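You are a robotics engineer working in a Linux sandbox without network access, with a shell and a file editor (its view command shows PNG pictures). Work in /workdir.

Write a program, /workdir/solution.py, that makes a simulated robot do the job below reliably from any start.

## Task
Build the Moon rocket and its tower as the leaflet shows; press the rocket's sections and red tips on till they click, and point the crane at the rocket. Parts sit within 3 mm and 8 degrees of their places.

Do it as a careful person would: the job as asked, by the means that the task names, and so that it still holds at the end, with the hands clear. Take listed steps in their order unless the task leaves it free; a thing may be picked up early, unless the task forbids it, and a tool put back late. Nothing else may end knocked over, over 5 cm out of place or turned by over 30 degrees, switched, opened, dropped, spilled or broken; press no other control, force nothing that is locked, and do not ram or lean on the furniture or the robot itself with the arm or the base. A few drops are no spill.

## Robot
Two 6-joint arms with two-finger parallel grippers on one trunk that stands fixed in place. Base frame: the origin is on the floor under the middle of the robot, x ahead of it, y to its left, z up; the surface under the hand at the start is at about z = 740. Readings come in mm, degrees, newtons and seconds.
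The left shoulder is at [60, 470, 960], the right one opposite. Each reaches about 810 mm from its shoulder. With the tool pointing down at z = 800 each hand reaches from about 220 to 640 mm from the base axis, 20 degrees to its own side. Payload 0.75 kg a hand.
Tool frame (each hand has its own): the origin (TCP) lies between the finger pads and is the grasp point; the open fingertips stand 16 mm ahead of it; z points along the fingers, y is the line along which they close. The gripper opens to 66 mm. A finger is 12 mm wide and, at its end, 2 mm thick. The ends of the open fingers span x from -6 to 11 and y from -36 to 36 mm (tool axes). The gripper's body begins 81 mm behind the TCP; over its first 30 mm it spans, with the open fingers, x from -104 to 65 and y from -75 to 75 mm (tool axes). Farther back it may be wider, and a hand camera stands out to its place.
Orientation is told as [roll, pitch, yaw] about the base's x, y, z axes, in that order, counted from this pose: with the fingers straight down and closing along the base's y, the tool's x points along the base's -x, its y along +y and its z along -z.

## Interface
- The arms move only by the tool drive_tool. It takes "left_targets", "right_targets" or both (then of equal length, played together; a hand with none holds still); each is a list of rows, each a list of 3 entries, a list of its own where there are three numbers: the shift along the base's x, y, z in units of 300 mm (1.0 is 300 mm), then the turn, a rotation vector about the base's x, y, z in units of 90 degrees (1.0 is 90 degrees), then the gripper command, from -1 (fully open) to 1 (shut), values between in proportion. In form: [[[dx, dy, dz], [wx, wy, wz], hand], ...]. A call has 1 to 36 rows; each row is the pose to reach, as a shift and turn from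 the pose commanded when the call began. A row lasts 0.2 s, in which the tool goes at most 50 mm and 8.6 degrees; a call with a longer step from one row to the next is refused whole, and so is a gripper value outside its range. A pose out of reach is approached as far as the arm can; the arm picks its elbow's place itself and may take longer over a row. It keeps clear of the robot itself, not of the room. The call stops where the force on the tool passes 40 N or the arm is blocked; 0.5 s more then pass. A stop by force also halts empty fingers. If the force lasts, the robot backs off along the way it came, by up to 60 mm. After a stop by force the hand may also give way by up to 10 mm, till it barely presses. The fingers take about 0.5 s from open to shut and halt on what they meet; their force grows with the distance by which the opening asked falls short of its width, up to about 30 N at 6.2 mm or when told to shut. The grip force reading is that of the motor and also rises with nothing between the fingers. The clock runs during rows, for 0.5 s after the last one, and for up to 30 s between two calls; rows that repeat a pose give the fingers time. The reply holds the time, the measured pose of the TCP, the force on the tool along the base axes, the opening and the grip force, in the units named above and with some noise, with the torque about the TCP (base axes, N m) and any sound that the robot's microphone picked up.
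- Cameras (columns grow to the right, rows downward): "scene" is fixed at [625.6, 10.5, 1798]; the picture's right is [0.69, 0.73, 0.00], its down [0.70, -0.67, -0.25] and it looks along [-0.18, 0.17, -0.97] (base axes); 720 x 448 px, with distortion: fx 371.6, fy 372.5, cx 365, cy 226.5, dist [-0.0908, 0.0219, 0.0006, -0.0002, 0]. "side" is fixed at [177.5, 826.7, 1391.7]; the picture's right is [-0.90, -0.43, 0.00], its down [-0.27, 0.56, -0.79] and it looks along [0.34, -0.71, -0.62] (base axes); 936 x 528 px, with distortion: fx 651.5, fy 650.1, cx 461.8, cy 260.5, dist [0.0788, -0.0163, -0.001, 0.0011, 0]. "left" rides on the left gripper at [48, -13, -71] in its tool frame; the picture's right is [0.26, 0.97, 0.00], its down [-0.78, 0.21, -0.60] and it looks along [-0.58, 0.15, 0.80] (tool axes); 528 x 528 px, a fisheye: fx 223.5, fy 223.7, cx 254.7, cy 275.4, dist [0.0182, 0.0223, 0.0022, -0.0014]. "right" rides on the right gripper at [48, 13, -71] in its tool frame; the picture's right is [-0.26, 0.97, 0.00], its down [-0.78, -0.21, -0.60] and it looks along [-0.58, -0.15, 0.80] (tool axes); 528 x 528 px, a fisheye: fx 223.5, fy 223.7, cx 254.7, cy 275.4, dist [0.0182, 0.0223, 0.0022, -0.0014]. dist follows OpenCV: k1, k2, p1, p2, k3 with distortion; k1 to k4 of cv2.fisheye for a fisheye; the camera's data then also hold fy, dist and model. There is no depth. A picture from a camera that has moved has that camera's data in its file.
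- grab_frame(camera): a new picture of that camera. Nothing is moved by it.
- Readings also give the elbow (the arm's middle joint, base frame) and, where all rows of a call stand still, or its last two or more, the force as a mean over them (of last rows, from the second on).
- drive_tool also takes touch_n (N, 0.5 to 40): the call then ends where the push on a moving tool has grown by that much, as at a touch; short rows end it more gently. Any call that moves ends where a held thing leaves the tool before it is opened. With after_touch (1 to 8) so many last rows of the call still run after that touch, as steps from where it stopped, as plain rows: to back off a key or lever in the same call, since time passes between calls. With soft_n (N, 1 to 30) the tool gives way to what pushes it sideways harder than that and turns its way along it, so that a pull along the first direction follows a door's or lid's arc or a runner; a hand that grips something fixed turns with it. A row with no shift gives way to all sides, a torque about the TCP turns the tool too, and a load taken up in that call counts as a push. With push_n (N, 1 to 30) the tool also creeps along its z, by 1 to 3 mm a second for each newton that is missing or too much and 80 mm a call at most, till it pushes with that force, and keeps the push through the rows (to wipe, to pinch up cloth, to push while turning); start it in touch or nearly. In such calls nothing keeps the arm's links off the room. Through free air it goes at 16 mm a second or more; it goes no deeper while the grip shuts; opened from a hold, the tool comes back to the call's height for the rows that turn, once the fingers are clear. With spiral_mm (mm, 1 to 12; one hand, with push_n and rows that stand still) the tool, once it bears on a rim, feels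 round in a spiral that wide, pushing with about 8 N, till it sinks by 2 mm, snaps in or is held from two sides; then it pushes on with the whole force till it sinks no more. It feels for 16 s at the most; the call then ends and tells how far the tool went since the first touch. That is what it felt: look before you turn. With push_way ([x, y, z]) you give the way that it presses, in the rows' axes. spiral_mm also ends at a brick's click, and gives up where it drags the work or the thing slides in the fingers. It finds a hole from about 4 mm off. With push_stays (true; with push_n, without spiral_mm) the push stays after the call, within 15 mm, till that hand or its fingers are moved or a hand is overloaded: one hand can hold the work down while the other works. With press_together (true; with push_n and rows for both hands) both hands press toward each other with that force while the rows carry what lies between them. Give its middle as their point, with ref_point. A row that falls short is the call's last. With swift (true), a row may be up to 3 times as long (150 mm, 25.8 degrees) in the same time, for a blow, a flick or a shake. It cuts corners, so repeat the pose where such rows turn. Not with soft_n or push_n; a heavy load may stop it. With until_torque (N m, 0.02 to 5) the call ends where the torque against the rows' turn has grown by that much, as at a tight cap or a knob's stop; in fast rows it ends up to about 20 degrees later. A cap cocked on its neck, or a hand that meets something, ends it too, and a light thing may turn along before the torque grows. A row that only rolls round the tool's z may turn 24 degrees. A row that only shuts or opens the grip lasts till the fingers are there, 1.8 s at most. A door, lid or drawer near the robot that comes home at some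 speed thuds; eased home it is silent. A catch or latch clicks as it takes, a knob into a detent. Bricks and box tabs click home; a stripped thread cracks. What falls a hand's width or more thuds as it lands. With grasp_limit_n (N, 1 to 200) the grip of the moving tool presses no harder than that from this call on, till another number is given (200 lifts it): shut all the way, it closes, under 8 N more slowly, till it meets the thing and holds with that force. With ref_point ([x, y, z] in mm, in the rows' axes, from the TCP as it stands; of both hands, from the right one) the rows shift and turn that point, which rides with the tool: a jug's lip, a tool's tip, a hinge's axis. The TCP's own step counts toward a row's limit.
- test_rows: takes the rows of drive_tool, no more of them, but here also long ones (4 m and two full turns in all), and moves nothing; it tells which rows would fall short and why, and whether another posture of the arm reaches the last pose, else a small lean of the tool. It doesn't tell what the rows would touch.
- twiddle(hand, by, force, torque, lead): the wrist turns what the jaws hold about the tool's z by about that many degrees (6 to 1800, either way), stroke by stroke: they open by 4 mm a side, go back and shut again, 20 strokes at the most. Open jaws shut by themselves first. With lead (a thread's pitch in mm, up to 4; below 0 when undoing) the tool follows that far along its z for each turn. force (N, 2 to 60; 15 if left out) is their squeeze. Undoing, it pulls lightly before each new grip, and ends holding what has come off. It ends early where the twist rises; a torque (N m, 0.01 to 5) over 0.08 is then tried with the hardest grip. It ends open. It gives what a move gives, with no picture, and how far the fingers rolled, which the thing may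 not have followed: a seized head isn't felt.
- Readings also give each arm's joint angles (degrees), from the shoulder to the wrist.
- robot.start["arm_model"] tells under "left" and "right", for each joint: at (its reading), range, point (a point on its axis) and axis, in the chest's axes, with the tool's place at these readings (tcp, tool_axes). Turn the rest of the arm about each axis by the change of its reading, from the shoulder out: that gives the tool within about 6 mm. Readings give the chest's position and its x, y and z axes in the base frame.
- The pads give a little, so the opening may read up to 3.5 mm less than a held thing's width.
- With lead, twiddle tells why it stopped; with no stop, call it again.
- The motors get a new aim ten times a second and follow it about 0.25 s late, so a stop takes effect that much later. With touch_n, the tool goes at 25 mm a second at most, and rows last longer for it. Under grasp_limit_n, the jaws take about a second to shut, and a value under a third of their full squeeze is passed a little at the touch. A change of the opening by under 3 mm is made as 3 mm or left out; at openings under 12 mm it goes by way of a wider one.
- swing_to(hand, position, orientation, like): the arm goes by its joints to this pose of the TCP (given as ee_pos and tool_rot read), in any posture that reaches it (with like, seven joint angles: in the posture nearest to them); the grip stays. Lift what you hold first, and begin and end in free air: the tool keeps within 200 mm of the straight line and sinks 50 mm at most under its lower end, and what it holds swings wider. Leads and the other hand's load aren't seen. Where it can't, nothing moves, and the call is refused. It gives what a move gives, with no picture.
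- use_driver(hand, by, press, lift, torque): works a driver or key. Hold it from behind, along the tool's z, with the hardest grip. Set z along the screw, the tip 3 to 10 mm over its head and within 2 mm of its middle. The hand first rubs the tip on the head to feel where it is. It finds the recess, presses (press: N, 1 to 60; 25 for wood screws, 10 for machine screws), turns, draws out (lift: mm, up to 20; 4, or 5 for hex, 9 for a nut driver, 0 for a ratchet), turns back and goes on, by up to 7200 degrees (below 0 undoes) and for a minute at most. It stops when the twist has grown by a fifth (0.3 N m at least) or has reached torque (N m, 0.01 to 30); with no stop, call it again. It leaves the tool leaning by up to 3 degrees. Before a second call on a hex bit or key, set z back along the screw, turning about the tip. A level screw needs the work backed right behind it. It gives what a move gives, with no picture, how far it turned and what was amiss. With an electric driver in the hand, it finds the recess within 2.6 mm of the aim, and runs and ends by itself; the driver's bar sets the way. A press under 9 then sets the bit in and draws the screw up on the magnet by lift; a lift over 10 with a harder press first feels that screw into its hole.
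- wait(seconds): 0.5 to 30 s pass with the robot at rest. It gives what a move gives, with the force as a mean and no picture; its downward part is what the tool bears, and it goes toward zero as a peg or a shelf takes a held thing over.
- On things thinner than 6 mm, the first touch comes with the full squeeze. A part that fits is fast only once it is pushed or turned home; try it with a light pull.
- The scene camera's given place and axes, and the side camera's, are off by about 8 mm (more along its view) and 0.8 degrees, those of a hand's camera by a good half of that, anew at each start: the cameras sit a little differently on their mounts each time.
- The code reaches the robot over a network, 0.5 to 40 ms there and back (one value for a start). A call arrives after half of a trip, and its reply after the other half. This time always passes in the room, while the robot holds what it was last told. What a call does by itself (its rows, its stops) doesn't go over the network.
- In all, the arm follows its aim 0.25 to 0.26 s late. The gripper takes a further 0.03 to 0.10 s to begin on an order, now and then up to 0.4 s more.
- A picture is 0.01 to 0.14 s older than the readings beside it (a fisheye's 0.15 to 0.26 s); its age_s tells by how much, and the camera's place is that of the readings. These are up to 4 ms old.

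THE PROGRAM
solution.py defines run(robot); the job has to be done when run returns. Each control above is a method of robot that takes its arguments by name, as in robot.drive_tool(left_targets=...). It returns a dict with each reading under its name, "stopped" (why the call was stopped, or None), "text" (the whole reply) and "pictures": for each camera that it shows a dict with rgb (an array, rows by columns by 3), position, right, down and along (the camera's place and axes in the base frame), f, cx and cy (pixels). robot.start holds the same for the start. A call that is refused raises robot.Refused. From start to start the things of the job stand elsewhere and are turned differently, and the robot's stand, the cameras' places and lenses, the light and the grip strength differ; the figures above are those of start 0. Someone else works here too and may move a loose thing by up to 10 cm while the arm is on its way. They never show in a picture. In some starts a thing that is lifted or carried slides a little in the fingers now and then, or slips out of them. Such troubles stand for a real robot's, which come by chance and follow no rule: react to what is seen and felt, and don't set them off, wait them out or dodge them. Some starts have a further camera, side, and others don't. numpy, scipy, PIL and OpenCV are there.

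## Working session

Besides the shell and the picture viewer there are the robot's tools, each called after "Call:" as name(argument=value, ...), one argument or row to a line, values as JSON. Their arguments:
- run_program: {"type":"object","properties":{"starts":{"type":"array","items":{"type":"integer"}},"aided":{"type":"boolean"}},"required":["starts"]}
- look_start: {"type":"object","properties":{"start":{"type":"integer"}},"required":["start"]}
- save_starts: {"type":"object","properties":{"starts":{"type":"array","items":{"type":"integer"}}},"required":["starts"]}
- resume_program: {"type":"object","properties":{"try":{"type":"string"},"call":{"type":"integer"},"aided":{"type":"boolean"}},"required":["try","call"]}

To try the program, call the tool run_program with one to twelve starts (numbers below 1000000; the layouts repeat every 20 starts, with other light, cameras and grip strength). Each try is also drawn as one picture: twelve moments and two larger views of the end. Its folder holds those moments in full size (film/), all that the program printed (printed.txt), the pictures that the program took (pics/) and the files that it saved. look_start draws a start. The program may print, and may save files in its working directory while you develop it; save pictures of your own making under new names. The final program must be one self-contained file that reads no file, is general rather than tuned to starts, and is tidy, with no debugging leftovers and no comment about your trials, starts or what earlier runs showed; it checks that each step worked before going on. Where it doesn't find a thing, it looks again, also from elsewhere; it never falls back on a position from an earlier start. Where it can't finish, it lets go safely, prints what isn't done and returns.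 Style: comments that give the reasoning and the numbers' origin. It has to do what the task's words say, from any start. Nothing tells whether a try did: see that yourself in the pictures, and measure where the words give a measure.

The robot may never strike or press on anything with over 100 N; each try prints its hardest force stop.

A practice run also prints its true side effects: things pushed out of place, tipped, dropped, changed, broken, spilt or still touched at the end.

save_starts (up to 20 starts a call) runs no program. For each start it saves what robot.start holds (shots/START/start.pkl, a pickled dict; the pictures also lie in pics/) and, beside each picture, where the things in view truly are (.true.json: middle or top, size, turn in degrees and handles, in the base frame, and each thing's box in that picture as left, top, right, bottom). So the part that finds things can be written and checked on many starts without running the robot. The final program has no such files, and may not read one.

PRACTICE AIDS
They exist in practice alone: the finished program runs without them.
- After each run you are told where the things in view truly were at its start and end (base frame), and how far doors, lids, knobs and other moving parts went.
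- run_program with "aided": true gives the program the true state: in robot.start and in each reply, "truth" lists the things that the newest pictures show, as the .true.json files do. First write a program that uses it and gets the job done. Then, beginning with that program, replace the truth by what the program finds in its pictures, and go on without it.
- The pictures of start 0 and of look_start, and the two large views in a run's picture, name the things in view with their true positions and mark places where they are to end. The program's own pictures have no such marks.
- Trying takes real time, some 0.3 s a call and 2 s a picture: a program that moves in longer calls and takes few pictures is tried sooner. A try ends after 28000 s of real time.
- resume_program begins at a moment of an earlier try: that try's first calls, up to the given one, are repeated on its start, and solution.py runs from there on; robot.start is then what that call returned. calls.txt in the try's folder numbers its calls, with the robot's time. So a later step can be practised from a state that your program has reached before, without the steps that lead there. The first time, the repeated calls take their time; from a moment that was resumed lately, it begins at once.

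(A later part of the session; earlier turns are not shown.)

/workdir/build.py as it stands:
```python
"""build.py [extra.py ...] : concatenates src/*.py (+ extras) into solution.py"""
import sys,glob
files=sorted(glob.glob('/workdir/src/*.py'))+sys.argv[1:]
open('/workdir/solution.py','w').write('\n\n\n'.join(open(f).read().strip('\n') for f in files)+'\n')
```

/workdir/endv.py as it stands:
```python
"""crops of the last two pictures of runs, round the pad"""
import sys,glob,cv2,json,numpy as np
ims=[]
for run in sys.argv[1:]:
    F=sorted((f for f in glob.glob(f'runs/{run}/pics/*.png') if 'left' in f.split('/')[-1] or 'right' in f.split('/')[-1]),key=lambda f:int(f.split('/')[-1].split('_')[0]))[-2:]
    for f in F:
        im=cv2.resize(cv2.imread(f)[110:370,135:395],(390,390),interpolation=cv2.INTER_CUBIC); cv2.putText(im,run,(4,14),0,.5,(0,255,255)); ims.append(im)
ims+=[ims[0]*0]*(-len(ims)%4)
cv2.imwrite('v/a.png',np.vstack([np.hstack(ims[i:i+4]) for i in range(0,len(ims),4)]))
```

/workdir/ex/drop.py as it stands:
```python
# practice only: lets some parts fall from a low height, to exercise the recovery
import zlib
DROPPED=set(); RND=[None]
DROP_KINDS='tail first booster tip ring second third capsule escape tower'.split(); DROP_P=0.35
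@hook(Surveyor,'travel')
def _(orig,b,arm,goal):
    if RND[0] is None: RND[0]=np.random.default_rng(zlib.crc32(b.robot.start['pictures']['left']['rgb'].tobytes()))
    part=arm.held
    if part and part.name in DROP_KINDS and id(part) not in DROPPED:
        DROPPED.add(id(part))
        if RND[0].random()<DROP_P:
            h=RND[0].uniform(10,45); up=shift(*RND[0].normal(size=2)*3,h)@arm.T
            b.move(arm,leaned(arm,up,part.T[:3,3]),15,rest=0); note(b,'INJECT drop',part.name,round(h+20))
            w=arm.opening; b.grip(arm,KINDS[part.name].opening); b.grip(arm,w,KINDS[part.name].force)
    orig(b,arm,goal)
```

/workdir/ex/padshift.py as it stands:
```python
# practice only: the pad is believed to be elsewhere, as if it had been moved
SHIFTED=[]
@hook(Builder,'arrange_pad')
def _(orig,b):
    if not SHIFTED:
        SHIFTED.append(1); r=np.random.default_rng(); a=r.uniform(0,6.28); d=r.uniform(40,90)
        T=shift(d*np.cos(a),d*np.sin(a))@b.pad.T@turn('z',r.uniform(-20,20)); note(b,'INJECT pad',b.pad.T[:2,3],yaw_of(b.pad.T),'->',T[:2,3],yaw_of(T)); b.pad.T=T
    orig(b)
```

Call:
run_program(
  starts=[93,94,95,96,97,98],
)

```text
start 93: the program ran to its end; ended at 1177 s after 645 calls; force stops 0; side effects: none; picture: runs/041_start93/film.png
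truly, at the start (base frame, mm): launch pad middle [447.0, 64.0, 758.0], turned -52.0 degrees; tail section middle [440.0, 395.0, 765.0], turned -90.0 degrees; red tail fin middle [332.0, 384.0, 761.0], turned -90.0 degrees; red tail fin middle [332.0, 289.0, 761.0], turned -90.0 degrees; red tail fin middle [374.0, 384.0, 761.0], turned -90.0 degrees; red tail fin middle [374.0, 289.0, 761.0], turned -90.0 degrees; strap-on booster middle [535.0, 320.0, 797.0], turned -90.0 degrees; tower section middle [551.0, -230.0, 800.0], turned -89.0 degrees; strap-on booster middle [535.0, 260.0, 797.0], turned -90.0 degrees; tower section middle [551.0, -290.0, 800.0], turned -89.0 degrees; yellow crane middle [454.0, -273.0, 759.0], turned -69.0 degrees; first stage middle [532.0, 395.0, 788.0], turned -90.0 degrees; black interstage ring middle [363.0, -155.0, 756.0], turned -89.0 degrees; second stage middle [547.0, -153.0, 776.0], turned -89.0 degrees; third stage middle [455.0, -146.0, 767.0], turned -89.0 degrees; silver capsule middle [364.0, -229.0, 761.0], turned -89.0 degrees
truly, at the end (base frame, mm): launch pad middle [447.0, 64.0, 758.0], turned -52.0 degrees; tail section middle [472.0, 32.0, 783.0], turned -97.0 degrees; red tail fin middle [467.0, -9.0, 779.0], turned -96.0 degrees; red tail fin middle [431.0, 37.0, 779.0], turned 174.0 degrees; red tail fin middle [513.0, 27.0, 779.0], turned -7.0 degrees; red tail fin middle [477.0, 73.0, 779.0], turned 83.0 degrees; strap-on booster middle [500.0, -3.0, 815.0], turned -143.0 degrees; tower section middle [401.0, 122.0, 918.0], turned -142.0 degrees; strap-on booster middle [444.0, 67.0, 815.0], turned -111.0 degrees; tower section middle [401.0, 122.0, 818.0], turned -142.0 degrees; yellow crane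 middle [416.0, 103.0, 977.0], turned -52.0 degrees; first stage middle [472.0, 32.0, 841.0], turned -97.0 degrees; black interstage ring middle [472.0, 32.0, 889.0], turned 76.0 degrees; second stage middle [472.0, 32.0, 925.0], turned -20.0 degrees; third stage middle [472.0, 32.0, 972.0], turned 22.0 degrees; silver capsule middle [472.0, 32.0, 1004.0], turned 48.0 degrees
Trying again: the tail isn't where it was.
The rocket and its tower are built.

start 94: the program ran to its end; ended at 991 s after 568 calls; force stops 0; side effects: none; picture: runs/041_start94/film.png
truly, at the start (base frame, mm): launch pad middle [406.0, 132.0, 758.0], turned 77.0 degrees; tail section middle [390.0, 445.0, 765.0], turned -90.0 degrees; red tail fin middle [282.0, 434.0, 761.0], turned -90.0 degrees; red tail fin middle [282.0, 339.0, 761.0], turned -90.0 degrees; red tail fin middle [324.0, 434.0, 761.0], turned -90.0 degrees; red tail fin middle [324.0, 339.0, 761.0], turned -90.0 degrees; strap-on booster middle [485.0, 370.0, 797.0], turned -90.0 degrees; tower section middle [493.0, -191.0, 800.0], turned -94.0 degrees; strap-on booster middle [485.0, 310.0, 797.0], turned -90.0 degrees; tower section middle [489.0, -250.0, 800.0], turned -94.0 degrees; yellow crane middle [392.0, -206.0, 759.0], turned -94.0 degrees; first stage middle [482.0, 445.0, 788.0], turned -90.0 degrees; black interstage ring middle [312.0, -100.0, 756.0], turned -94.0 degrees; second stage middle [495.0, -113.0, 776.0], turned -94.0 degrees; third stage middle [404.0, -99.0, 767.0], turned -94.0 degrees; silver capsule middle [307.0, -174.0, 761.0], turned -94.0 degrees
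truly, at the end (base frame, mm): launch pad middle [406.0, 132.0, 758.0], turned 77.0 degrees; tail section middle [415.0, 171.0, 783.0], turned -148.0 degrees; red tail fin middle [381.0, 150.0, 779.0], turned -148.0 degrees; red tail fin middle [437.0, 137.0, 779.0], turned -58.0 degrees; red tail fin middle [394.0, 206.0, 779.0], turned 122.0 degrees; red tail fin middle [450.0, 193.0, 779.0], turned 32.0 degrees; strap-on booster middle [405.0, 128.0, 815.0], turned -166.0 degrees; tower section middle [389.0, 59.0, 818.0], turned -13.0 degrees; strap-on booster middle [426.0, 214.0, 815.0], turned -170.0 degrees; tower section middle [389.0, 59.0, 918.0], turned -103.0 degrees; yellow crane middle [395.0, 83.0, 977.0], turned 77.0 degrees; first stage middle [415.0, 171.0, 841.0], turned -98.0 degrees; black interstage ring middle [415.0, 171.0, 889.0], turned -91.0 degrees; second stage middle [415.0, 171.0, 925.0], turned 5.0 degrees; third stage middle [415.0, 171.0, 972.0], turned -75.0 degrees; silver capsule middle [415.0, 171.0, 1004.0], turned -33.0 degrees
The rocket and its tower are built.

start 95: the program ran to its end; ended at 1197 s after 634 calls; force stops 0; side effects: none; picture: runs/041_start95/film.png
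truly, at the start (base frame, mm): launch pad middle [395.0, -44.0, 758.0], turned 22.0 degrees; tail section middle [432.0, 307.0, 765.0], turned -92.0 degrees; red tail fin middle [324.0, 300.0, 761.0], turned -92.0 degrees; red tail fin middle [320.0, 205.0, 761.0], turned -92.0 degrees; red tail fin middle [366.0, 298.0, 761.0], turned -92.0 degrees; red tail fin middle [362.0, 203.0, 761.0], turned -92.0 degrees; strap-on booster middle [524.0, 229.0, 797.0], turned -92.0 degrees; tower section middle [560.0, -309.0, 800.0], turned -80.0 degrees; strap-on booster middle [522.0, 169.0, 797.0], turned -92.0 degrees; tower section middle [571.0, -368.0, 800.0], turned -80.0 degrees; yellow crane middle [468.0, -324.0, 759.0], turned -154.0 degrees; first stage middle [524.0, 304.0, 788.0], turned -92.0 degrees; black interstage ring middle [362.0, -267.0, 756.0], turned -80.0 degrees; second stage middle [544.0, -234.0, 776.0], turned -80.0 degrees; third stage middle [452.0, -242.0, 767.0], turned -80.0 degrees; silver capsule middle [375.0, -339.0, 761.0], turned -80.0 degrees
truly, at the end (base frame, mm): launch pad middle [395.0, -44.0, 758.0], turned 22.0 degrees; tail section middle [432.0, -29.0, 783.0], turned 157.0 degrees; red tail fin middle [470.0, -45.0, 779.0], turned -23.0 degrees; red tail fin middle [416.0, -67.0, 779.0], turned -113.0 degrees; red tail fin middle [394.0, -13.0, 779.0], turned 158.0 degrees; red tail fin middle [448.0, 9.0, 779.0], turned 67.0 degrees; strap-on booster middle [474.0, -12.0, 815.0], turned 177.0 degrees; tower section middle [326.0, -72.0, 918.0], turned 22.0 degrees; strap-on booster middle [391.0, -46.0, 815.0], turned -74.0 degrees; tower section middle [326.0, -72.0, 818.0], turned 112.0 degrees; yellow crane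 middle [349.0, -64.0, 977.0], turned 22.0 degrees; first stage middle [432.0, -29.0, 841.0], turned -87.0 degrees; black interstage ring middle [432.0, -29.0, 889.0], turned -112.0 degrees; second stage middle [432.0, -29.0, 925.0], turned -13.0 degrees; third stage middle [432.0, -29.0, 972.0], turned -10.0 degrees; silver capsule middle [432.0, -29.0, 1004.0], turned -149.0 degrees
Trying again: the ring isn't where it was.
Trying again: something near the ring has been moved.
Trying again: something near the capsule has been moved.
The rocket and its tower are built.

start 96: the program ran to its end; ended at 1093 s after 607 calls; force stops 0; side effects: none; picture: runs/041_start96/film.png
truly, at the start (base frame, mm): launch pad middle [390.0, 69.0, 758.0], turned -72.0 degrees; tail section middle [440.0, 395.0, 765.0], turned -90.0 degrees; red tail fin middle [332.0, 384.0, 761.0], turned -90.0 degrees; red tail fin middle [332.0, 289.0, 761.0], turned -90.0 degrees; red tail fin middle [374.0, 384.0, 761.0], turned -90.0 degrees; red tail fin middle [374.0, 289.0, 761.0], turned -90.0 degrees; strap-on booster middle [535.0, 320.0, 797.0], turned -90.0 degrees; tower section middle [559.0, -239.0, 800.0], turned -95.0 degrees; strap-on booster middle [535.0, 260.0, 797.0], turned -90.0 degrees; tower section middle [553.0, -299.0, 800.0], turned -95.0 degrees; yellow crane middle [476.0, -239.0, 759.0], turned 88.0 degrees; first stage middle [532.0, 395.0, 788.0], turned -90.0 degrees; black interstage ring middle [380.0, -145.0, 756.0], turned -95.0 degrees; second stage middle [563.0, -162.0, 776.0], turned -95.0 degrees; third stage middle [472.0, -146.0, 767.0], turned -95.0 degrees; silver capsule middle [373.0, -219.0, 761.0], turned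 -95.0 degrees
truly, at the end (base frame, mm): launch pad middle [390.0, 70.0, 758.0], turned -72.0 degrees; tail section middle [402.0, 32.0, 783.0], turned 153.0 degrees; red tail fin middle [366.0, 50.0, 779.0], turned 153.0 degrees; red tail fin middle [421.0, 68.0, 779.0], turned 62.0 degrees; red tail fin middle [384.0, -5.0, 779.0], turned -117.0 degrees; red tail fin middle [439.0, 13.0, 779.0], turned -27.0 degrees; strap-on booster middle [416.0, -11.0, 815.0], turned -124.0 degrees; tower section middle [366.0, 141.0, 918.0], turned -162.0 degrees; strap-on booster middle [388.0, 74.0, 815.0], turned -140.0 degrees; tower section middle [366.0, 141.0, 818.0], turned -162.0 degrees; yellow crane middle [374.0, 118.0, 977.0], turned -71.0 degrees; first stage middle [402.0, 32.0, 841.0], turned -129.0 degrees; black interstage ring middle [402.0, 32.0, 889.0], turned -133.0 degrees; second stage middle [402.0, 32.0, 925.0], turned -12.0 degrees; third stage middle [402.0, 32.0, 972.0], turned -148.0 degrees; silver capsule middle [402.0, 32.0, 1004.0], turned 178.0 degrees
Trying again: the arm was stopped on its way.
The rocket and its tower are built.

start 97: the program ran to its end; ended at 1243 s after 683 calls; force stops 0; side effects: none; picture: runs/041_start97/film.png
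truly, at the start (base frame, mm): launch pad middle [403.0, -49.0, 758.0], turned -29.0 degrees; tail section middle [388.0, 308.0, 765.0], turned -92.0 degrees; red tail fin middle [280.0, 300.0, 761.0], turned -92.0 degrees; red tail fin middle [277.0, 205.0, 761.0], turned -92.0 degrees; red tail fin middle [322.0, 299.0, 761.0], turned -92.0 degrees; red tail fin middle [319.0, 204.0, 761.0], turned -92.0 degrees; strap-on booster middle [481.0, 230.0, 797.0], turned -92.0 degrees; tower section middle [485.0, -330.0, 800.0], turned -90.0 degrees; strap-on booster middle [479.0, 170.0, 797.0], turned -92.0 degrees; tower section middle [485.0, -390.0, 800.0], turned -90.0 degrees; yellow crane middle [391.0, -348.0, 759.0], turned 88.0 degrees; first stage middle [480.0, 305.0, 788.0], turned -92.0 degrees; black interstage ring middle [298.0, -253.0, 756.0], turned -90.0 degrees; second stage middle [482.0, -253.0, 776.0], turned -90.0 degrees; third stage middle [390.0, -245.0, 767.0], turned -90.0 degrees; silver capsule middle [298.0, -327.0, 761.0], turned -90.0 degrees
truly, at the end (base frame, mm): launch pad middle [403.0, -48.0, 758.0], turned -29.0 degrees; tail section middle [438.0, -67.0, 783.0], turned -164.0 degrees; red tail fin middle [399.0, -79.0, 779.0], turned -164.0 degrees; red tail fin middle [449.0, -107.0, 779.0], turned -74.0 degrees; red tail fin middle [478.0, -57.0, 779.0], turned 16.0 degrees; red tail fin middle [427.0, -28.0, 779.0], turned 106.0 degrees; strap-on booster middle [477.0, -89.0, 815.0], turned 140.0 degrees; tower section middle [338.0, -11.0, 918.0], turned -29.0 degrees; strap-on booster middle [399.0, -46.0, 815.0], turned -128.0 degrees; tower section middle [338.0, -12.0, 818.0], turned 61.0 degrees; yellow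 crane middle [360.0, -23.0, 977.0], turned -29.0 degrees; first stage middle [438.0, -67.0, 841.0], turned -37.0 degrees; black interstage ring middle [438.0, -67.0, 889.0], turned 154.0 degrees; second stage middle [438.0, -67.0, 925.0], turned -4.0 degrees; third stage middle [438.0, -67.0, 972.0], turned 150.0 degrees; silver capsule middle [438.0, -67.0, 1004.0], turned 144.0 degrees
The rocket and its tower are built.

start 98: the program ran to its end; ended at 1069 s after 601 calls; force stops 0; side effects: none; picture: runs/041_start98/film.png
truly, at the start (base frame, mm): launch pad middle [411.0, 55.0, 758.0], turned -167.0 degrees; tail section middle [435.0, 402.0, 765.0], turned -97.0 degrees; red tail fin middle [326.0, 404.0, 761.0], turned -97.0 degrees; red tail fin middle [315.0, 309.0, 761.0], turned -97.0 degrees; red tail fin middle [368.0, 399.0, 761.0], turned -97.0 degrees; red tail fin middle [357.0, 304.0, 761.0], turned -97.0 degrees; strap-on booster middle [521.0, 317.0, 797.0], turned -97.0 degrees; tower section middle [535.0, -230.0, 800.0], turned -90.0 degrees; strap-on booster middle [514.0, 257.0, 797.0], turned -97.0 degrees; tower section middle [535.0, -290.0, 800.0], turned -90.0 degrees; yellow crane middle [435.0, -253.0, 759.0], turned -90.0 degrees; first stage middle [526.0, 392.0, 788.0], turned -97.0 degrees; black interstage ring middle [348.0, -153.0, 756.0], turned -90.0 degrees; second stage middle [532.0, -153.0, 776.0], turned -90.0 degrees; third stage middle [440.0, -145.0, 767.0], turned -90.0 degrees; silver capsule middle [348.0, -227.0, 761.0], turned -90.0 degrees
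truly, at the end (base frame, mm): launch pad middle [411.0, 55.0, 758.0], turned -167.0 degrees; tail section middle [372.0, 46.0, 783.0], turned -121.0 degrees; red tail fin middle [407.0, 25.0, 779.0], turned -30.0 degrees; red tail fin middle [351.0, 11.0, 779.0], turned -122.0 degrees; red tail fin middle [337.0, 67.0, 779.0], turned 148.0 degrees; red tail fin middle [393.0, 81.0, 779.0], turned 58.0 degrees; strap-on booster middle [416.0, 56.0, 815.0], turned -87.0 degrees; tower section middle [484.0, 73.0, 918.0], turned -75.0 degrees; strap-on booster middle [329.0, 36.0, 815.0], turned -55.0 degrees; tower section middle [484.0, 73.0, 818.0], turned -74.0 degrees; yellow crane middle [460.0, 67.0, 977.0], turned -165.0 degrees; first stage middle [372.0, 46.0, 841.0], turned -128.0 degrees; black interstage ring middle [372.0, 46.0, 889.0], turned -30.0 degrees; second stage middle [372.0, 46.0, 925.0], turned -11.0 degrees; third stage middle [372.0, 46.0, 972.0], turned 23.0 degrees; silver capsule middle [372.0, 46.0, 1004.0], turned 56.0 degrees
The rocket and its tower are built.
```

```bash
cd /workdir; export OMP_NUM_THREADS=1; mkdir -p old/src_041; cp src/* old/src_041/; for n in 93 94 95 96 97 98; do echo == $n; grep -E "MISHAP|INJECT|EXC|PUT_AWAY|DRAW|SEARCH" runs/041_start$n/log.txt; grep '!!' runs/041_start$n/log.txt | grep -v "snap" | cut -c1-220; grep -c snap runs/041_start$n/log.txt; done; python endv.py 041_start93 041_start94 041_start95 041_start96 041_start97 041_start98
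```

```text
== 93
  34    89  SEARCH
  37       MISHAP the tail isn't where it was
  37   131  SEARCH
8
== 94
  34    87  SEARCH
8
== 95
  34    88  SEARCH
 328       MISHAP the ring isn't where it was
 328   641  SEARCH
 338       MISHAP something near the ring has been moved
 338   669  SEARCH
 475       MISHAP something near the capsule has been moved
 475   896  SEARCH
8
== 96
  34    89  SEARCH
 158       MISHAP the arm was stopped on its way
 158   334  PUT_AWAY
 160       MISHAP the first has slipped out
 160   337  SEARCH
 158         !! ['stopped in row 4 (left hand): the held thing left the tool; the commanded pose is now the measured one']
8
== 97
  34    88  SEARCH
8
== 98
  34    90  SEARCH
8
```

View /workdir/v/a.png

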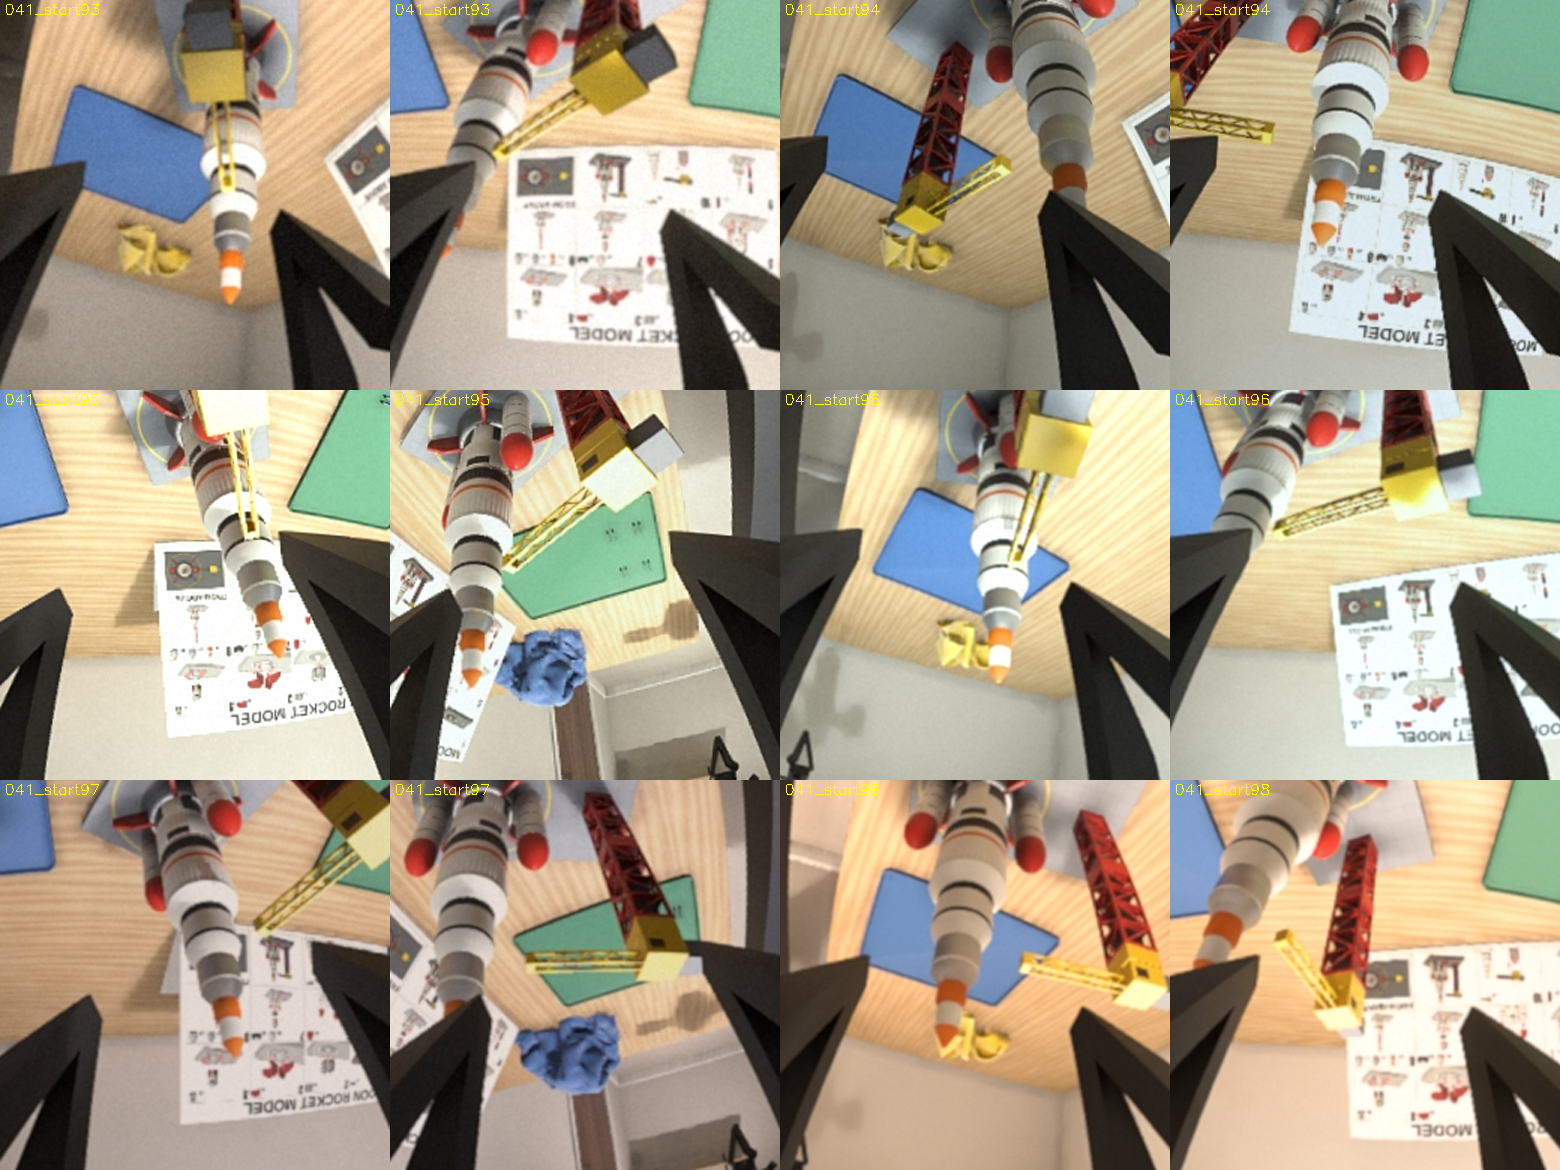

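```bash
cd /workdir; sed -n '/^ 148 /,/^ 175 /p' runs/041_start96/log.txt | cut -c1-230; grep -n "FIND" runs/041_start95/log.txt | tail -8; sed -n '/^ 322 /,/^ 345 /p' runs/041_start95/log.txt | cut -c1-230
```

```text
 148   322  travel left [541. 392. 880.] [-0.   3.2  1. ] q [-8. 24. 93. -1. 52.  9.] bias [-0.1  0.1 -0.1  0.   0.1 -0.1]
 149   322   look g 0.90/103 arm [ 0.3  0.1 -1.6] | first 0.86/133 [-4.8 -0.7  0.   0.   0.   0. ]  
 150   324   move [-0.3 -0.1 -0.8]  F [0.5 0.3 1.5]
 151   324   look g 0.95/96 arm [-0.1 -0.1  0.5] | first 0.74/249 [-0.1  0.4  0.   0.   0.   0. ]  
 152   327   move [ 0.7 -0.6  1.2]  F [1.  0.6 0.5]
 153   327   look g 0.97/87 arm [-0.4  0.   0. ] | first 0.71/327 [ 0.2 -0.   0.   0.   0.   0. ]  
 154   328   move [-0.6 -0.3 -1.2]  F [-2.2 -0.7  0.2]
 155   330   grip 0 -> 48.8 21.2 [1.2 0.7 0.4]
 156   331   move [-0.1 -0.1 -0.4]  F [ 0.6 -0.7 -2.9]
 157   331   look g 0.92/87 arm [-0.1 -0.  -0. ] | first 0.70/331 [ 0.1 -0.2 -0.5  0.3  0.  -0.1]  
 157   331  MOUNT
 158         !! ['stopped in row 4 (left hand): the held thing left the tool; the commanded pose is now the measured one']
 158       MISHAP the arm was stopped on its way
 158   334  PUT_AWAY
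 159   335   grip 66.0 -> 65.8 0.0 [-0.1 -0.5  0. ]
 160   337   move [-0.3  0.  -2.6]  F [-0.8  1.  -2.4]
 160       MISHAP the first has slipped out
 160   337  SEARCH
 163   342   move [-0.8  0.4  0.6]  F [0.6 0.2 1.3]
 163   342  travel left [468. 403. 950.] [-0.8  0.4  0.6] q [ -9.   7. 103.   1.  61.   1.] bias [-0.   0.1 -0.  -0.  -0.1 -0. ]
 164   342   look g 0.49/146 p 0.90/42 arm [-0.4  0.6  0.3]  
 165   346  travel left [468. 403. 925.] [ 0.3 -0.7  0.2] q [ -6.  10. 104.  -7.  59.  48.] bias [ 0.   0.2 -0.2 -0.   0.2  0. ]
 166   346   look g 0.53/200 p 0.95/47 arm [-0.2 -0.2 -1.2]  
 167   352  travel left [468. 403. 925.] [ 0.5 -0.2  0.8] q [-13.  10. 104.   9.  59. -46.] bias [ 0.   0.1 -0.1 -0.1  0.1 -0. ]
 168   352   look g 0.51/150 arm [0.8 0.3 0.4]  
 169   355  travel left [468. 403. 905.] [-0.6 -0.   0.5] q [-9. 22. 90.  1. 79.  1.] bias [ 0.   0.1 -0.  -0.  -0.  -0.1]
 170   355   look g 0.53/220 p 0.98/69 arm [-0.4 -0.5 -1.1]  
 170   355  ALIGN [ 1.9 -1.   0.7] [0. 0. 0.]
           FIND first 0.58 [533. 391. 744.] yaw 0 lean 0 views 4 cpu 2.0
 170   355 TAKE first [533. 391. 744.] lean 0 left tilt 12 grip [ 0.  0. 60.] to first stage
 171   362  travel left [534. 391. 880.] [0.3 0.1 0.6] q [-9. 23. 95. -1. 52.  7.] bias [-0.   0.1 -0.   0.1  0.1  0. ]
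 172   362   look g 0.77/110 arm [-0.4 -0.2 -0.9] | first 0.81/145 [-1.6 -0.3  0.   0.   0.   0. ]  
 173   364   move [0.3 1.6 1. ]  F [-0.1  0.9  2.5]
 174   364   look g 0.91/94 arm [-0.1 -0.1  0.1] | first 0.80/248 [-0.2  0.1  0.   0.   0.   0. ]  
 175   367   move [0.4 0.6 0.4]  F [ 0.  -0.4  1.5]
51:           FIND capsule 0.85 [ 372. -337.  744.] yaw -2 lean 0 views 12 cpu 0.5
52:           FIND escape 0.83 [ 383. -394.  744.] yaw 1 lean 0 views 12 cpu 0.4
53:           FIND tip 0.94 [415. 248. 758.] yaw -12 lean 103 views 12 cpu 3.4
389:           FIND ring 0.93 [ 379. -287.  744.] yaw -1 lean 0 views 4 cpu 0.2
405:           FIND capsule 0.45 [ 199. -319.  754.] yaw -177 lean 94 views 4 cpu 2.1
406:           FIND capsule 0.45 [ 199. -319.  753.] yaw 171 lean 92 views 4 cpu 2.1
416:           FIND capsule 0.83 [ 373. -337.  744.] yaw -0 lean 0 views 4 cpu 0.3
565:           FIND escape 0.82 [ 383. -394.  744.] yaw -1 lean 0 views 4 cpu 0.2
 322   622   grip 42.0 -> 41.7 0.0 [ 0.3 -1.1 -0.6]
 323   623   move [ 1.1  0.9 -0.3]  F [ 0.8 -1.5 -2.2]
 323   623  CONFIRM
 324   623   look g 0.97/92 b 0.98/52 p 0.99/127 arm [ 0.2 -0.2 -0.2] | tip 1.00/99 [ 0.2 -0.5 -1.8  0.6  0.6  0. ]  
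 326   633  travel left [ 280.  520. 1040.] [ 1.  -0.1  1.3] q [ 14. -24. 117.  -3.  87.  14.] bias [ 0.1 -0.  -0.1 -0.1  0.1  0. ]
 326   633 TAKE ring [ 363. -265.  744.] lean 0 right tilt 12 grip [ 0.  0. 14.] to black ring
 327   641  travel right [ 363. -264.  816.] [ 0.3  0.4 -1.2] q [ 29.  18. 119.  15.  41. -86.] bias [-0.  -0.1  0.   0.   0.1 -0.1]
 328   641   look g 0.93/62 b 0.80/135 p 0.57/198 arm [-1.6 -0.2 -0. ] | ring 0.08/148 [-4.3 -0.4  0.   0.   0.   0. ]  
 328       MISHAP the ring isn't where it was
 328   641  SEARCH
 329   648  travel right [ 305. -304.  950.] [1.2 0.2 1.1] q [ 34. -14. 127.  -2.  56.   0.] bias [ 0.1  0.   0.  -0.1  0.1  0.3]
 330   648   look b 0.95/172 p 0.90/119 arm [1.1 0.9 0.7]  
 331   652  travel right [ 305. -304.  925.] [-0.3 -0.2 -0.3] q [ 40. -10. 129. -11.  54.  51.] bias [-0.   0.1 -0.   0.   0.2 -0. ]
 332   652   look b 0.96/159 p 0.91/169 arm [0.5 1.2 0.6]  
 333   657  travel right [ 305. -304.  925.] [-1.4 -1.3  0. ] q [ 30. -10. 129.   6.  54. -48.] bias [-0.   0.1 -0.1  0.   0.1  0.1]
 334   657   look g 0.94/72 b 0.94/195 p 0.86/209 arm [-0.8  0.4  0.6]  
 335   661  travel right [ 305. -304.  905.] [ 0.7 -0.6  0. ] q [ 34.   3. 118.  -2.  68.   1.] bias [-0.   0.2 -0.1  0.1  0.1  0. ]
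 336   661   look b 0.88/171 p 0.87/80 arm [ 0.2  0.3 -0.4]  
 336   661  ALIGN [0. 0. 0.] [-0.2 -0.9 -0. ]
           FIND ring 0.93 [ 379. -287.  744.] yaw -1 lean 0 views 4 cpu 0.2
 336   661 TAKE ring [ 379. -287.  744.] lean 0 right tilt 12 grip [ 0.  0. 14.] to black ring
 337   669  travel right [ 379. -287.  816.] [-0.9  1.1 -0.3] q [ 25.  17. 120.  15.  39. -77.] bias [-0.1  0.1 -0.  -0.  -0.  -0.1]
 338   669   look g 0.98/62 b 0.68/133 p 0.62/224 arm [-0.8 -0.1 -0.2] | ring 0.91/149 [-0.8 -1.2  0.   0.   0.  -0. ]  
 338   669     missed capsule 0.26/131
 338       MISHAP something near the ring has been moved
 338   669  SEARCH
 339   675  travel right [ 311. -365.  950.] [ 1.  -0.2  0.6] q [ 23. -18. 131.  -2.  57.   0.] bias [-0.   0.1  0.  -0.  -0.   0.2]
 340   675   look b 0.97/167 p 0.97/85 arm [ 0.5 -0.3  0. ]  
 341   679  travel right [ 311. -365.  925.] [-0.  -0.4  0.5] q [ 29. -14. 133. -11.  54.  52.] bias [ 0.   0.1  0.   0.  -0.   0.1]
 342   679   look b 0.95/182 p 0.76/86 arm [-0.3  0.4  0.5]  
 343   685  travel right [ 311. -365.  925.] [-0.2 -0.2 -0.9] q [ 18. -14. 133.   7.  54. -49.] bias [ 0.   0.1 -0.  -0.   0.   0.1]
 344   685   look g 1.00/29 b 0.93/175 p 0.84/122 arm [-0.9 -0.7  0.3]  
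 345   689  travel right [ 311. -365.  905.] [1.2 0.3 0.5] q [ 23.  -1. 123.  -2.  67.   1.] bias [ 0.   0.1 -0.   0.   0.1 -0. ]
```

```bash
cd /workdir; export OMP_NUM_THREADS=1; python build.py ex/dbg.py ex/drop.py ex/padshift.py
```

```text
(no output)
```

Call:
run_program(
  starts=[103,104,107,108],
  aided=true,
)

```text
start 103: the program ran to its end; ended at 2743 s after 1249 calls; force stops 0; side effects: none; picture: runs/042_start103/film.png
truly, at the start (base frame, mm): launch pad middle [405.0, -68.0, 758.0], turned 90.0 degrees; tail section middle [389.0, 308.0, 765.0], turned -91.0 degrees; red tail fin middle [281.0, 300.0, 761.0], turned -91.0 degrees; red tail fin middle [279.0, 205.0, 761.0], turned -91.0 degrees; red tail fin middle [323.0, 299.0, 761.0], turned -91.0 degrees; red tail fin middle [321.0, 204.0, 761.0], turned -91.0 degrees; strap-on booster middle [483.0, 231.0, 797.0], turned -91.0 degrees; tower section middle [485.0, -330.0, 800.0], turned -90.0 degrees; strap-on booster middle [481.0, 171.0, 797.0], turned -91.0 degrees; tower section middle [485.0, -390.0, 800.0], turned -90.0 degrees; yellow crane middle [395.0, -389.0, 759.0], turned -80.0 degrees; first stage middle [481.0, 306.0, 788.0], turned -91.0 degrees; black interstage ring middle [298.0, -253.0, 756.0], turned -90.0 degrees; second stage middle [482.0, -253.0, 776.0], turned -90.0 degrees; third stage middle [390.0, -245.0, 767.0], turned -90.0 degrees; silver capsule middle [298.0, -327.0, 761.0], turned -90.0 degrees
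truly, at the end (base frame, mm): launch pad middle [405.0, -68.0, 758.0], turned 90.0 degrees; tail section middle [405.0, -27.0, 783.0], turned 135.0 degrees; red tail fin middle [434.0, 1.0, 779.0], turned 45.0 degrees; red tail fin middle [377.0, -57.0, 779.0], turned -135.0 degrees; red tail fin middle [376.0, 2.0, 779.0], turned 135.0 degrees; red tail fin middle [434.0, -56.0, 779.0], turned -45.0 degrees; strap-on booster middle [405.0, 17.0, 815.0], turned -135.0 degrees; tower section middle [406.0, -143.0, 918.0], turned -90.0 degrees; strap-on booster middle [405.0, -72.0, 815.0], turned -135.0 degrees; tower section middle [406.0, -143.0, 818.0], turned -180.0 degrees; yellow crane middle [406.0, -119.0, 977.0], turned 91.0 degrees; first stage middle [405.0, -28.0, 842.0], turned -78.0 degrees; black interstage ring middle [405.0, -28.0, 890.0], turned -163.0 degrees; second stage middle [405.0, -28.0, 926.0], turned 97.0 degrees; third stage middle [405.0, -28.0, 973.0], turned 149.0 degrees; silver capsule middle [405.0, -28.0, 1006.0], turned 138.0 degrees
Trying again: the pad has been moved.
Trying again: the first isn't in the fingers.
Trying again: the first can't be brought to its place by either hand.
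Trying again: the booster isn't in the fingers.
Trying again: the booster isn't in the fingers.
Trying again: the second isn't in the fingers.
Trying again: the second faces another way.
Trying again: the third isn't in the fingers.
Trying again: the capsule isn't in the fingers.
Trying again: the escape isn't in the fingers.
Not done: third stage (no click was heard)

start 104: the program ran to its end; ended at 3733 s after 1538 calls; force stops 0; side effects: none; picture: runs/042_start104/film.png
truly, at the start (base frame, mm): launch pad middle [494.0, 20.0, 758.0], turned 127.0 degrees; tail section middle [540.0, 345.0, 765.0], turned -90.0 degrees; red tail fin middle [432.0, 334.0, 761.0], turned -90.0 degrees; red tail fin middle [432.0, 239.0, 761.0], turned -90.0 degrees; red tail fin middle [474.0, 334.0, 761.0], turned -90.0 degrees; red tail fin middle [474.0, 239.0, 761.0], turned -90.0 degrees; strap-on booster middle [635.0, 270.0, 797.0], turned -90.0 degrees; tower section middle [677.0, -278.0, 800.0], turned -88.0 degrees; strap-on booster middle [635.0, 210.0, 797.0], turned -90.0 degrees; tower section middle [678.0, -338.0, 800.0], turned -88.0 degrees; yellow crane middle [577.0, -303.0, 759.0], turned -88.0 degrees; first stage middle [632.0, 345.0, 788.0], turned -90.0 degrees; black interstage ring middle [488.0, -206.0, 756.0], turned -88.0 degrees; second stage middle [672.0, -201.0, 776.0], turned -88.0 degrees; third stage middle [579.0, -196.0, 767.0], turned -88.0 degrees; silver capsule middle [490.0, -280.0, 761.0], turned -88.0 degrees
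truly, at the end (base frame, mm): launch pad middle [478.0, 26.0, 758.0], turned 116.0 degrees; tail section middle [461.0, 62.0, 783.0], turned -109.0 degrees; red tail fin middle [448.0, 23.0, 779.0], turned -109.0 degrees; red tail fin middle [474.0, 101.0, 779.0], turned 71.0 degrees; red tail fin middle [422.0, 76.0, 779.0], turned 161.0 degrees; red tail fin middle [500.0, 49.0, 779.0], turned -19.0 degrees; strap-on booster middle [480.0, 22.0, 815.0], turned -131.0 degrees; tower section middle [511.0, -42.0, 918.0], turned -64.0 degrees; strap-on booster middle [441.0, 102.0, 815.0], turned -133.0 degrees; tower section middle [511.0, -42.0, 818.0], turned -64.0 degrees; yellow crane middle [501.0, -19.0, 977.0], turned 116.0 degrees; first stage middle [461.0, 62.0, 841.0], turned -115.0 degrees; black interstage ring middle [461.0, 62.0, 889.0], turned 49.0 degrees; second stage middle [461.0, 62.0, 925.0], turned -43.0 degrees; third stage middle [461.0, 62.0, 972.0], turned -1.0 degrees; silver capsule middle [461.0, 62.0, 1004.0], turned 41.0 degrees
Trying again: the pad has been moved.
Trying again: the fin has shifted in the fingers.
Trying again: the first isn't in the fingers.
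Trying again: the first can't be brought to its place by either hand.
Trying again: the first can't be brought to its place by either hand.
Trying again: the first can't be brought to its place by either hand.
Trying again: the first can't be brought to its place by either hand.
Trying again: the booster isn't in the fingers.
Trying again: the booster is nowhere to be seen.
Trying again: the booster is nowhere to be seen.
Trying again: the booster is nowhere to be seen.
Trying again: the third isn't in the fingers.
Trying again: the third isn't in the fingers.
Trying again: the third isn't in the fingers.
Trying again: the third isn't in the fingers.
Trying again: the capsule isn't in the fingers.
The rocket and its tower are built.

start 107: the program ran to its end; ended at 2791 s after 1210 calls; force stops 0; side effects: none; picture: runs/042_start107/film.png
truly, at the start (base frame, mm): launch pad middle [478.0, -27.0, 758.0], turned -122.0 degrees; tail section middle [440.0, 295.0, 765.0], turned -90.0 degrees; red tail fin middle [332.0, 284.0, 761.0], turned -90.0 degrees; red tail fin middle [332.0, 189.0, 761.0], turned -90.0 degrees; red tail fin middle [374.0, 284.0, 761.0], turned -90.0 degrees; red tail fin middle [374.0, 189.0, 761.0], turned -90.0 degrees; strap-on booster middle [535.0, 220.0, 797.0], turned -90.0 degrees; tower section middle [542.0, -336.0, 800.0], turned -96.0 degrees; strap-on booster middle [535.0, 160.0, 797.0], turned -90.0 degrees; tower section middle [536.0, -396.0, 800.0], turned -96.0 degrees; yellow crane middle [440.0, -348.0, 759.0], turned -96.0 degrees; first stage middle [532.0, 295.0, 788.0], turned -90.0 degrees; black interstage ring middle [363.0, -240.0, 756.0], turned -96.0 degrees; second stage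 middle [546.0, -259.0, 776.0], turned -96.0 degrees; third stage middle [456.0, -242.0, 767.0], turned -96.0 degrees; silver capsule middle [356.0, -314.0, 761.0], turned -96.0 degrees
truly, at the end (base frame, mm): launch pad middle [478.0, -27.0, 758.0], turned -122.0 degrees; tail section middle [457.0, -60.0, 783.0], turned -167.0 degrees; red tail fin middle [466.0, -100.0, 779.0], turned -77.0 degrees; red tail fin middle [447.0, -20.0, 779.0], turned 103.0 degrees; red tail fin middle [497.0, -51.0, 779.0], turned 13.0 degrees; red tail fin middle [417.0, -70.0, 779.0], turned -167.0 degrees; strap-on booster middle [432.0, -98.0, 815.0], turned -143.0 degrees; tower section middle [518.0, 37.0, 818.0], turned 58.0 degrees; strap-on booster middle [480.0, -23.0, 815.0], turned 176.0 degrees; tower section middle [500.0, -310.0, 757.0], turned 105.0 degrees; yellow crane middle [419.0, -354.0, 757.0], turned -36.0 degrees; first stage middle [457.0, -60.0, 841.0], turned -33.0 degrees; black interstage ring middle [457.0, -60.0, 889.0], turned -31.0 degrees; second stage middle [457.0, -60.0, 925.0], turned -25.0 degrees; third stage middle [457.0, -60.0, 972.0], turned -150.0 degrees; silver capsule middle [457.0, -60.0, 1004.0], turned -174.0 degrees
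Trying again: the pad has been moved.
Trying again: the booster isn't where it was.
Trying again: the booster isn't where it was.
Trying again: the tip isn't where it was.
Trying again: something near the ring has been moved.
Trying again: the third isn't in the fingers.
Trying again: the capsule isn't in the fingers.
Trying again: the tower isn't where it was.
Trying again: something near the tower has been moved.
Trying again: the tower can't be brought to its place by either hand.
Trying again: the tower can't be brought to its place by either hand.
Trying again: the tower can't be brought to its place by either hand.
Trying again: the tower can't be brought to its place by either hand.
Trying again: the tower can't be brought to its place by either hand.
Trying again: the tower can't be brought to its place by either hand.
Trying again: the tower can't be brought to its place by either hand.
Trying again: the tower can't be brought to its place by either hand.
Trying again: the tower can't be brought to its place by either hand.
Trying again: the tower can't be brought to its place by either hand.
Trying again: the tower can't be brought to its place by either hand.
Trying again: the tower can't be brought to its place by either hand.
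Giving up: one step has failed too often.
Not done: upper tower section, crane

start 108: the program ran to its end; ended at 3563 s after 1447 calls; force stops 0; side effects: none; picture: runs/042_start108/film.png
truly, at the start (base frame, mm): launch pad middle [533.0, 130.0, 758.0], turned -150.0 degrees; tail section middle [549.0, 454.0, 765.0], turned -143.0 degrees; red tail fin middle [432.0, 434.0, 761.0], turned -90.0 degrees; red tail fin middle [432.0, 339.0, 761.0], turned -90.0 degrees; red tail fin middle [474.0, 434.0, 761.0], turned -90.0 degrees; red tail fin middle [474.0, 339.0, 761.0], turned -90.0 degrees; strap-on booster middle [635.0, 370.0, 797.0], turned -90.0 degrees; tower section middle [635.0, -180.0, 800.0], turned -90.0 degrees; strap-on booster middle [635.0, 310.0, 797.0], turned -90.0 degrees; tower section middle [635.0, -240.0, 800.0], turned -90.0 degrees; yellow crane middle [535.0, -203.0, 759.0], turned -90.0 degrees; first stage middle [632.0, 445.0, 788.0], turned -90.0 degrees; black interstage ring middle [448.0, -103.0, 756.0], turned -90.0 degrees; second stage middle [632.0, -103.0, 776.0], turned -90.0 degrees; third stage middle [540.0, -95.0, 767.0], turned -90.0 degrees; silver capsule middle [448.0, -177.0, 761.0], turned -90.0 degrees
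truly, at the end (base frame, mm): launch pad middle [515.0, 137.0, 758.0], turned -150.0 degrees; tail section middle [480.0, 117.0, 783.0], turned 75.0 degrees; red tail fin middle [491.0, 156.0, 779.0], turned 76.0 degrees; red tail fin middle [469.0, 77.0, 779.0], turned -105.0 degrees; red tail fin middle [441.0, 127.0, 779.0], turned 165.0 degrees; red tail fin middle [520.0, 106.0, 779.0], turned -15.0 degrees; strap-on booster middle [442.0, 95.0, 815.0], turned -56.0 degrees; tower section middle [580.0, 174.0, 918.0], turned -60.0 degrees; strap-on booster middle [519.0, 139.0, 815.0], turned -50.0 degrees; tower section middle [580.0, 174.0, 818.0], turned -60.0 degrees; yellow crane middle [559.0, 163.0, 977.0], turned -150.0 degrees; first stage middle [480.0, 117.0, 841.0], turned -124.0 degrees; black interstage ring middle [480.0, 117.0, 889.0], turned -27.0 degrees; second stage middle [480.0, 117.0, 925.0], turned -73.0 degrees; third stage middle [480.0, 117.0, 972.0], turned -12.0 degrees; silver capsule middle [480.0, 117.0, 1004.0], turned 14.0 degrees
Trying again: the tail isn't in the fingers.
Trying again: the tail isn't in the fingers.
Trying again: the tail isn't in the fingers.
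Trying again: the tail isn't in the fingers.
Trying again: the tip isn't in the fingers.
Trying again: the tip isn't in the fingers.
Trying again: the tip isn't in the fingers.
Trying again: the tip isn't in the fingers.
Trying again: the tower isn't where it was.
Trying again: there is something under the tower.
Trying again: the tower isn't where it was.
The rocket and its tower are built.
```

```bash
cd /workdir; export OMP_NUM_THREADS=1; python build.py; grep -E "MISHAP|INJECT|EXC|PUT_AWAY|DRAW|SEARCH|FIND|TAKE" runs/042_start107/log.txt | awk '/TAKE tower/{f=1} f' | head -60 | cut -c1-200; grep '!!' runs/042_start107/log.txt | grep -v snap | cut -c1-200
```

```text
 988  2172 TAKE tower [ 531. -393.  744.] lean 0 right tilt 0 grip [ 0.  0. 80.] to [ 324. -127.  740.]
1000  2197 INJECT drop tower 52
1005       MISHAP the tower isn't in the fingers
1010       MISHAP the tower isn't where it was
1010  2218  SEARCH
           FIND tower 0.21 [ 445. -295.  744.] yaw 8 lean 0 views 4 cpu 1.8
           FIND tower 0.23 [ 450. -298.  744.] yaw 24 lean 0 views 4 cpu 2.3
           FIND tower 0.87 [ 517. -361.  757.] yaw 6 lean 91 views 4 cpu 2.1
           FIND tower 0.88 [ 517. -361.  757.] yaw 8 lean 90 views 4 cpu 2.1
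1026  2261 TAKE tower [ 541. -334.  744.] lean 0 right tilt 0 grip [ 0.  0. 80.] to [ 324. -128.  740.]
1028       MISHAP something near the tower has been moved
1028  2272  SEARCH
           FIND crane 0.62 [ 406. -325.  759.] yaw -35 lean 89 views 4 cpu 3.2
           FIND crane 0.65 [ 406. -325.  759.] yaw -35 lean 88 views 4 cpu 2.9
           FIND crane 0.88 [ 405. -325.  758.] yaw -36 lean 91 views 4 cpu 2.3
           FIND crane 0.87 [ 405. -325.  758.] yaw -36 lean 91 views 4 cpu 2.2
1044  2315 TAKE tower [ 538. -332.  744.] lean 0 right tilt 0 grip [ 0.  0. 80.] to [ 322. -127.  740.]
1066  2366 TAKE tower [ 321. -128.  740.] lean 0 left tilt 34 grip [ 0.  0. 92.] to lower tower section
1093       MISHAP the tower can't be brought to its place by either hand
1093  2414  SEARCH
           FIND tower 0.91 [ 515. -361.  760.] yaw -28 lean 92 views 4 cpu 1.9
           FIND tower 0.92 [ 515. -361.  760.] yaw -27 lean 92 views 4 cpu 1.9
1103       MISHAP the tower can't be brought to its place by either hand
1103  2443  SEARCH
           FIND tower 0.82 [ 515. -361.  760.] yaw -29 lean 92 views 4 cpu 2.1
           FIND tower 0.82 [ 515. -361.  760.] yaw -31 lean 92 views 4 cpu 2.0
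1111       MISHAP the tower can't be brought to its place by either hand
1111  2466  SEARCH
           FIND tower 0.76 [ 518. -359.  755.] yaw 25 lean 90 views 4 cpu 2.0
           FIND tower 0.78 [ 519. -359.  755.] yaw 25 lean 89 views 4 cpu 2.0
1119       MISHAP the tower can't be brought to its place by either hand
1119  2489  SEARCH
           FIND tower 0.65 [ 517. -361.  761.] yaw -40 lean 91 views 4 cpu 2.1
           FIND tower 0.65 [ 516. -361.  761.] yaw -41 lean 92 views 4 cpu 2.2
           FIND tower 0.74 [ 517. -361.  754.] yaw 32 lean 89 views 4 cpu 2.1
           FIND tower 0.74 [ 517. -361.  755.] yaw 28 lean 89 views 4 cpu 2.0
1135       MISHAP the tower can't be brought to its place by either hand
           FIND tower 0.80 [ 517. -361.  756.] yaw 20 lean 90 views 12 cpu 5.3
           FIND crane 0.78 [ 406. -325.  757.] yaw -35 lean 88 views 12 cpu 6.6
           FIND tower 0.80 [ 517. -361.  756.] yaw 23 lean 90 views 12 cpu 4.8
           FIND crane 0.89 [ 408. -325.  758.] yaw -35 lean 90 views 12 cpu 6.5
1160  2610  SEARCH
1160       MISHAP the tower can't be brought to its place by either hand
1160  2610  SEARCH
           FIND tower 0.80 [ 517. -360.  758.] yaw -5 lean 91 views 4 cpu 1.9
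           FIND tower 0.79 [ 517. -360.  758.] yaw -3 lean 91 views 4 cpu 1.9
1169       MISHAP the tower can't be brought to its place by either hand
1169  2664  SEARCH
           FIND tower 0.88 [ 514. -361.  762.] yaw -33 lean 92 views 4 cpu 1.6
           FIND tower 0.87 [ 514. -361.  762.] yaw -32 lean 92 views 4 cpu 1.6
1177       MISHAP the tower can't be brought to its place by either hand
1177  2687  SEARCH
           FIND tower 0.85 [ 515. -362.  762.] yaw -33 lean 92 views 4 cpu 1.7
           FIND tower 0.85 [ 515. -362.  762.] yaw -33 lean 92 views 4 cpu 1.6
1185       MISHAP the tower can't be brought to its place by either hand
1185  2709  SEARCH
           FIND tower 0.79 [ 515. -362.  763.] yaw -30 lean 92 views 4 cpu 2.1
           FIND tower 0.79 [ 515. -362.  763.] yaw -28 lean 92 views 4 cpu 2.2
1193       MISHAP the tower can't be brought to its place by either hand
1193  2731  SEARCH
```

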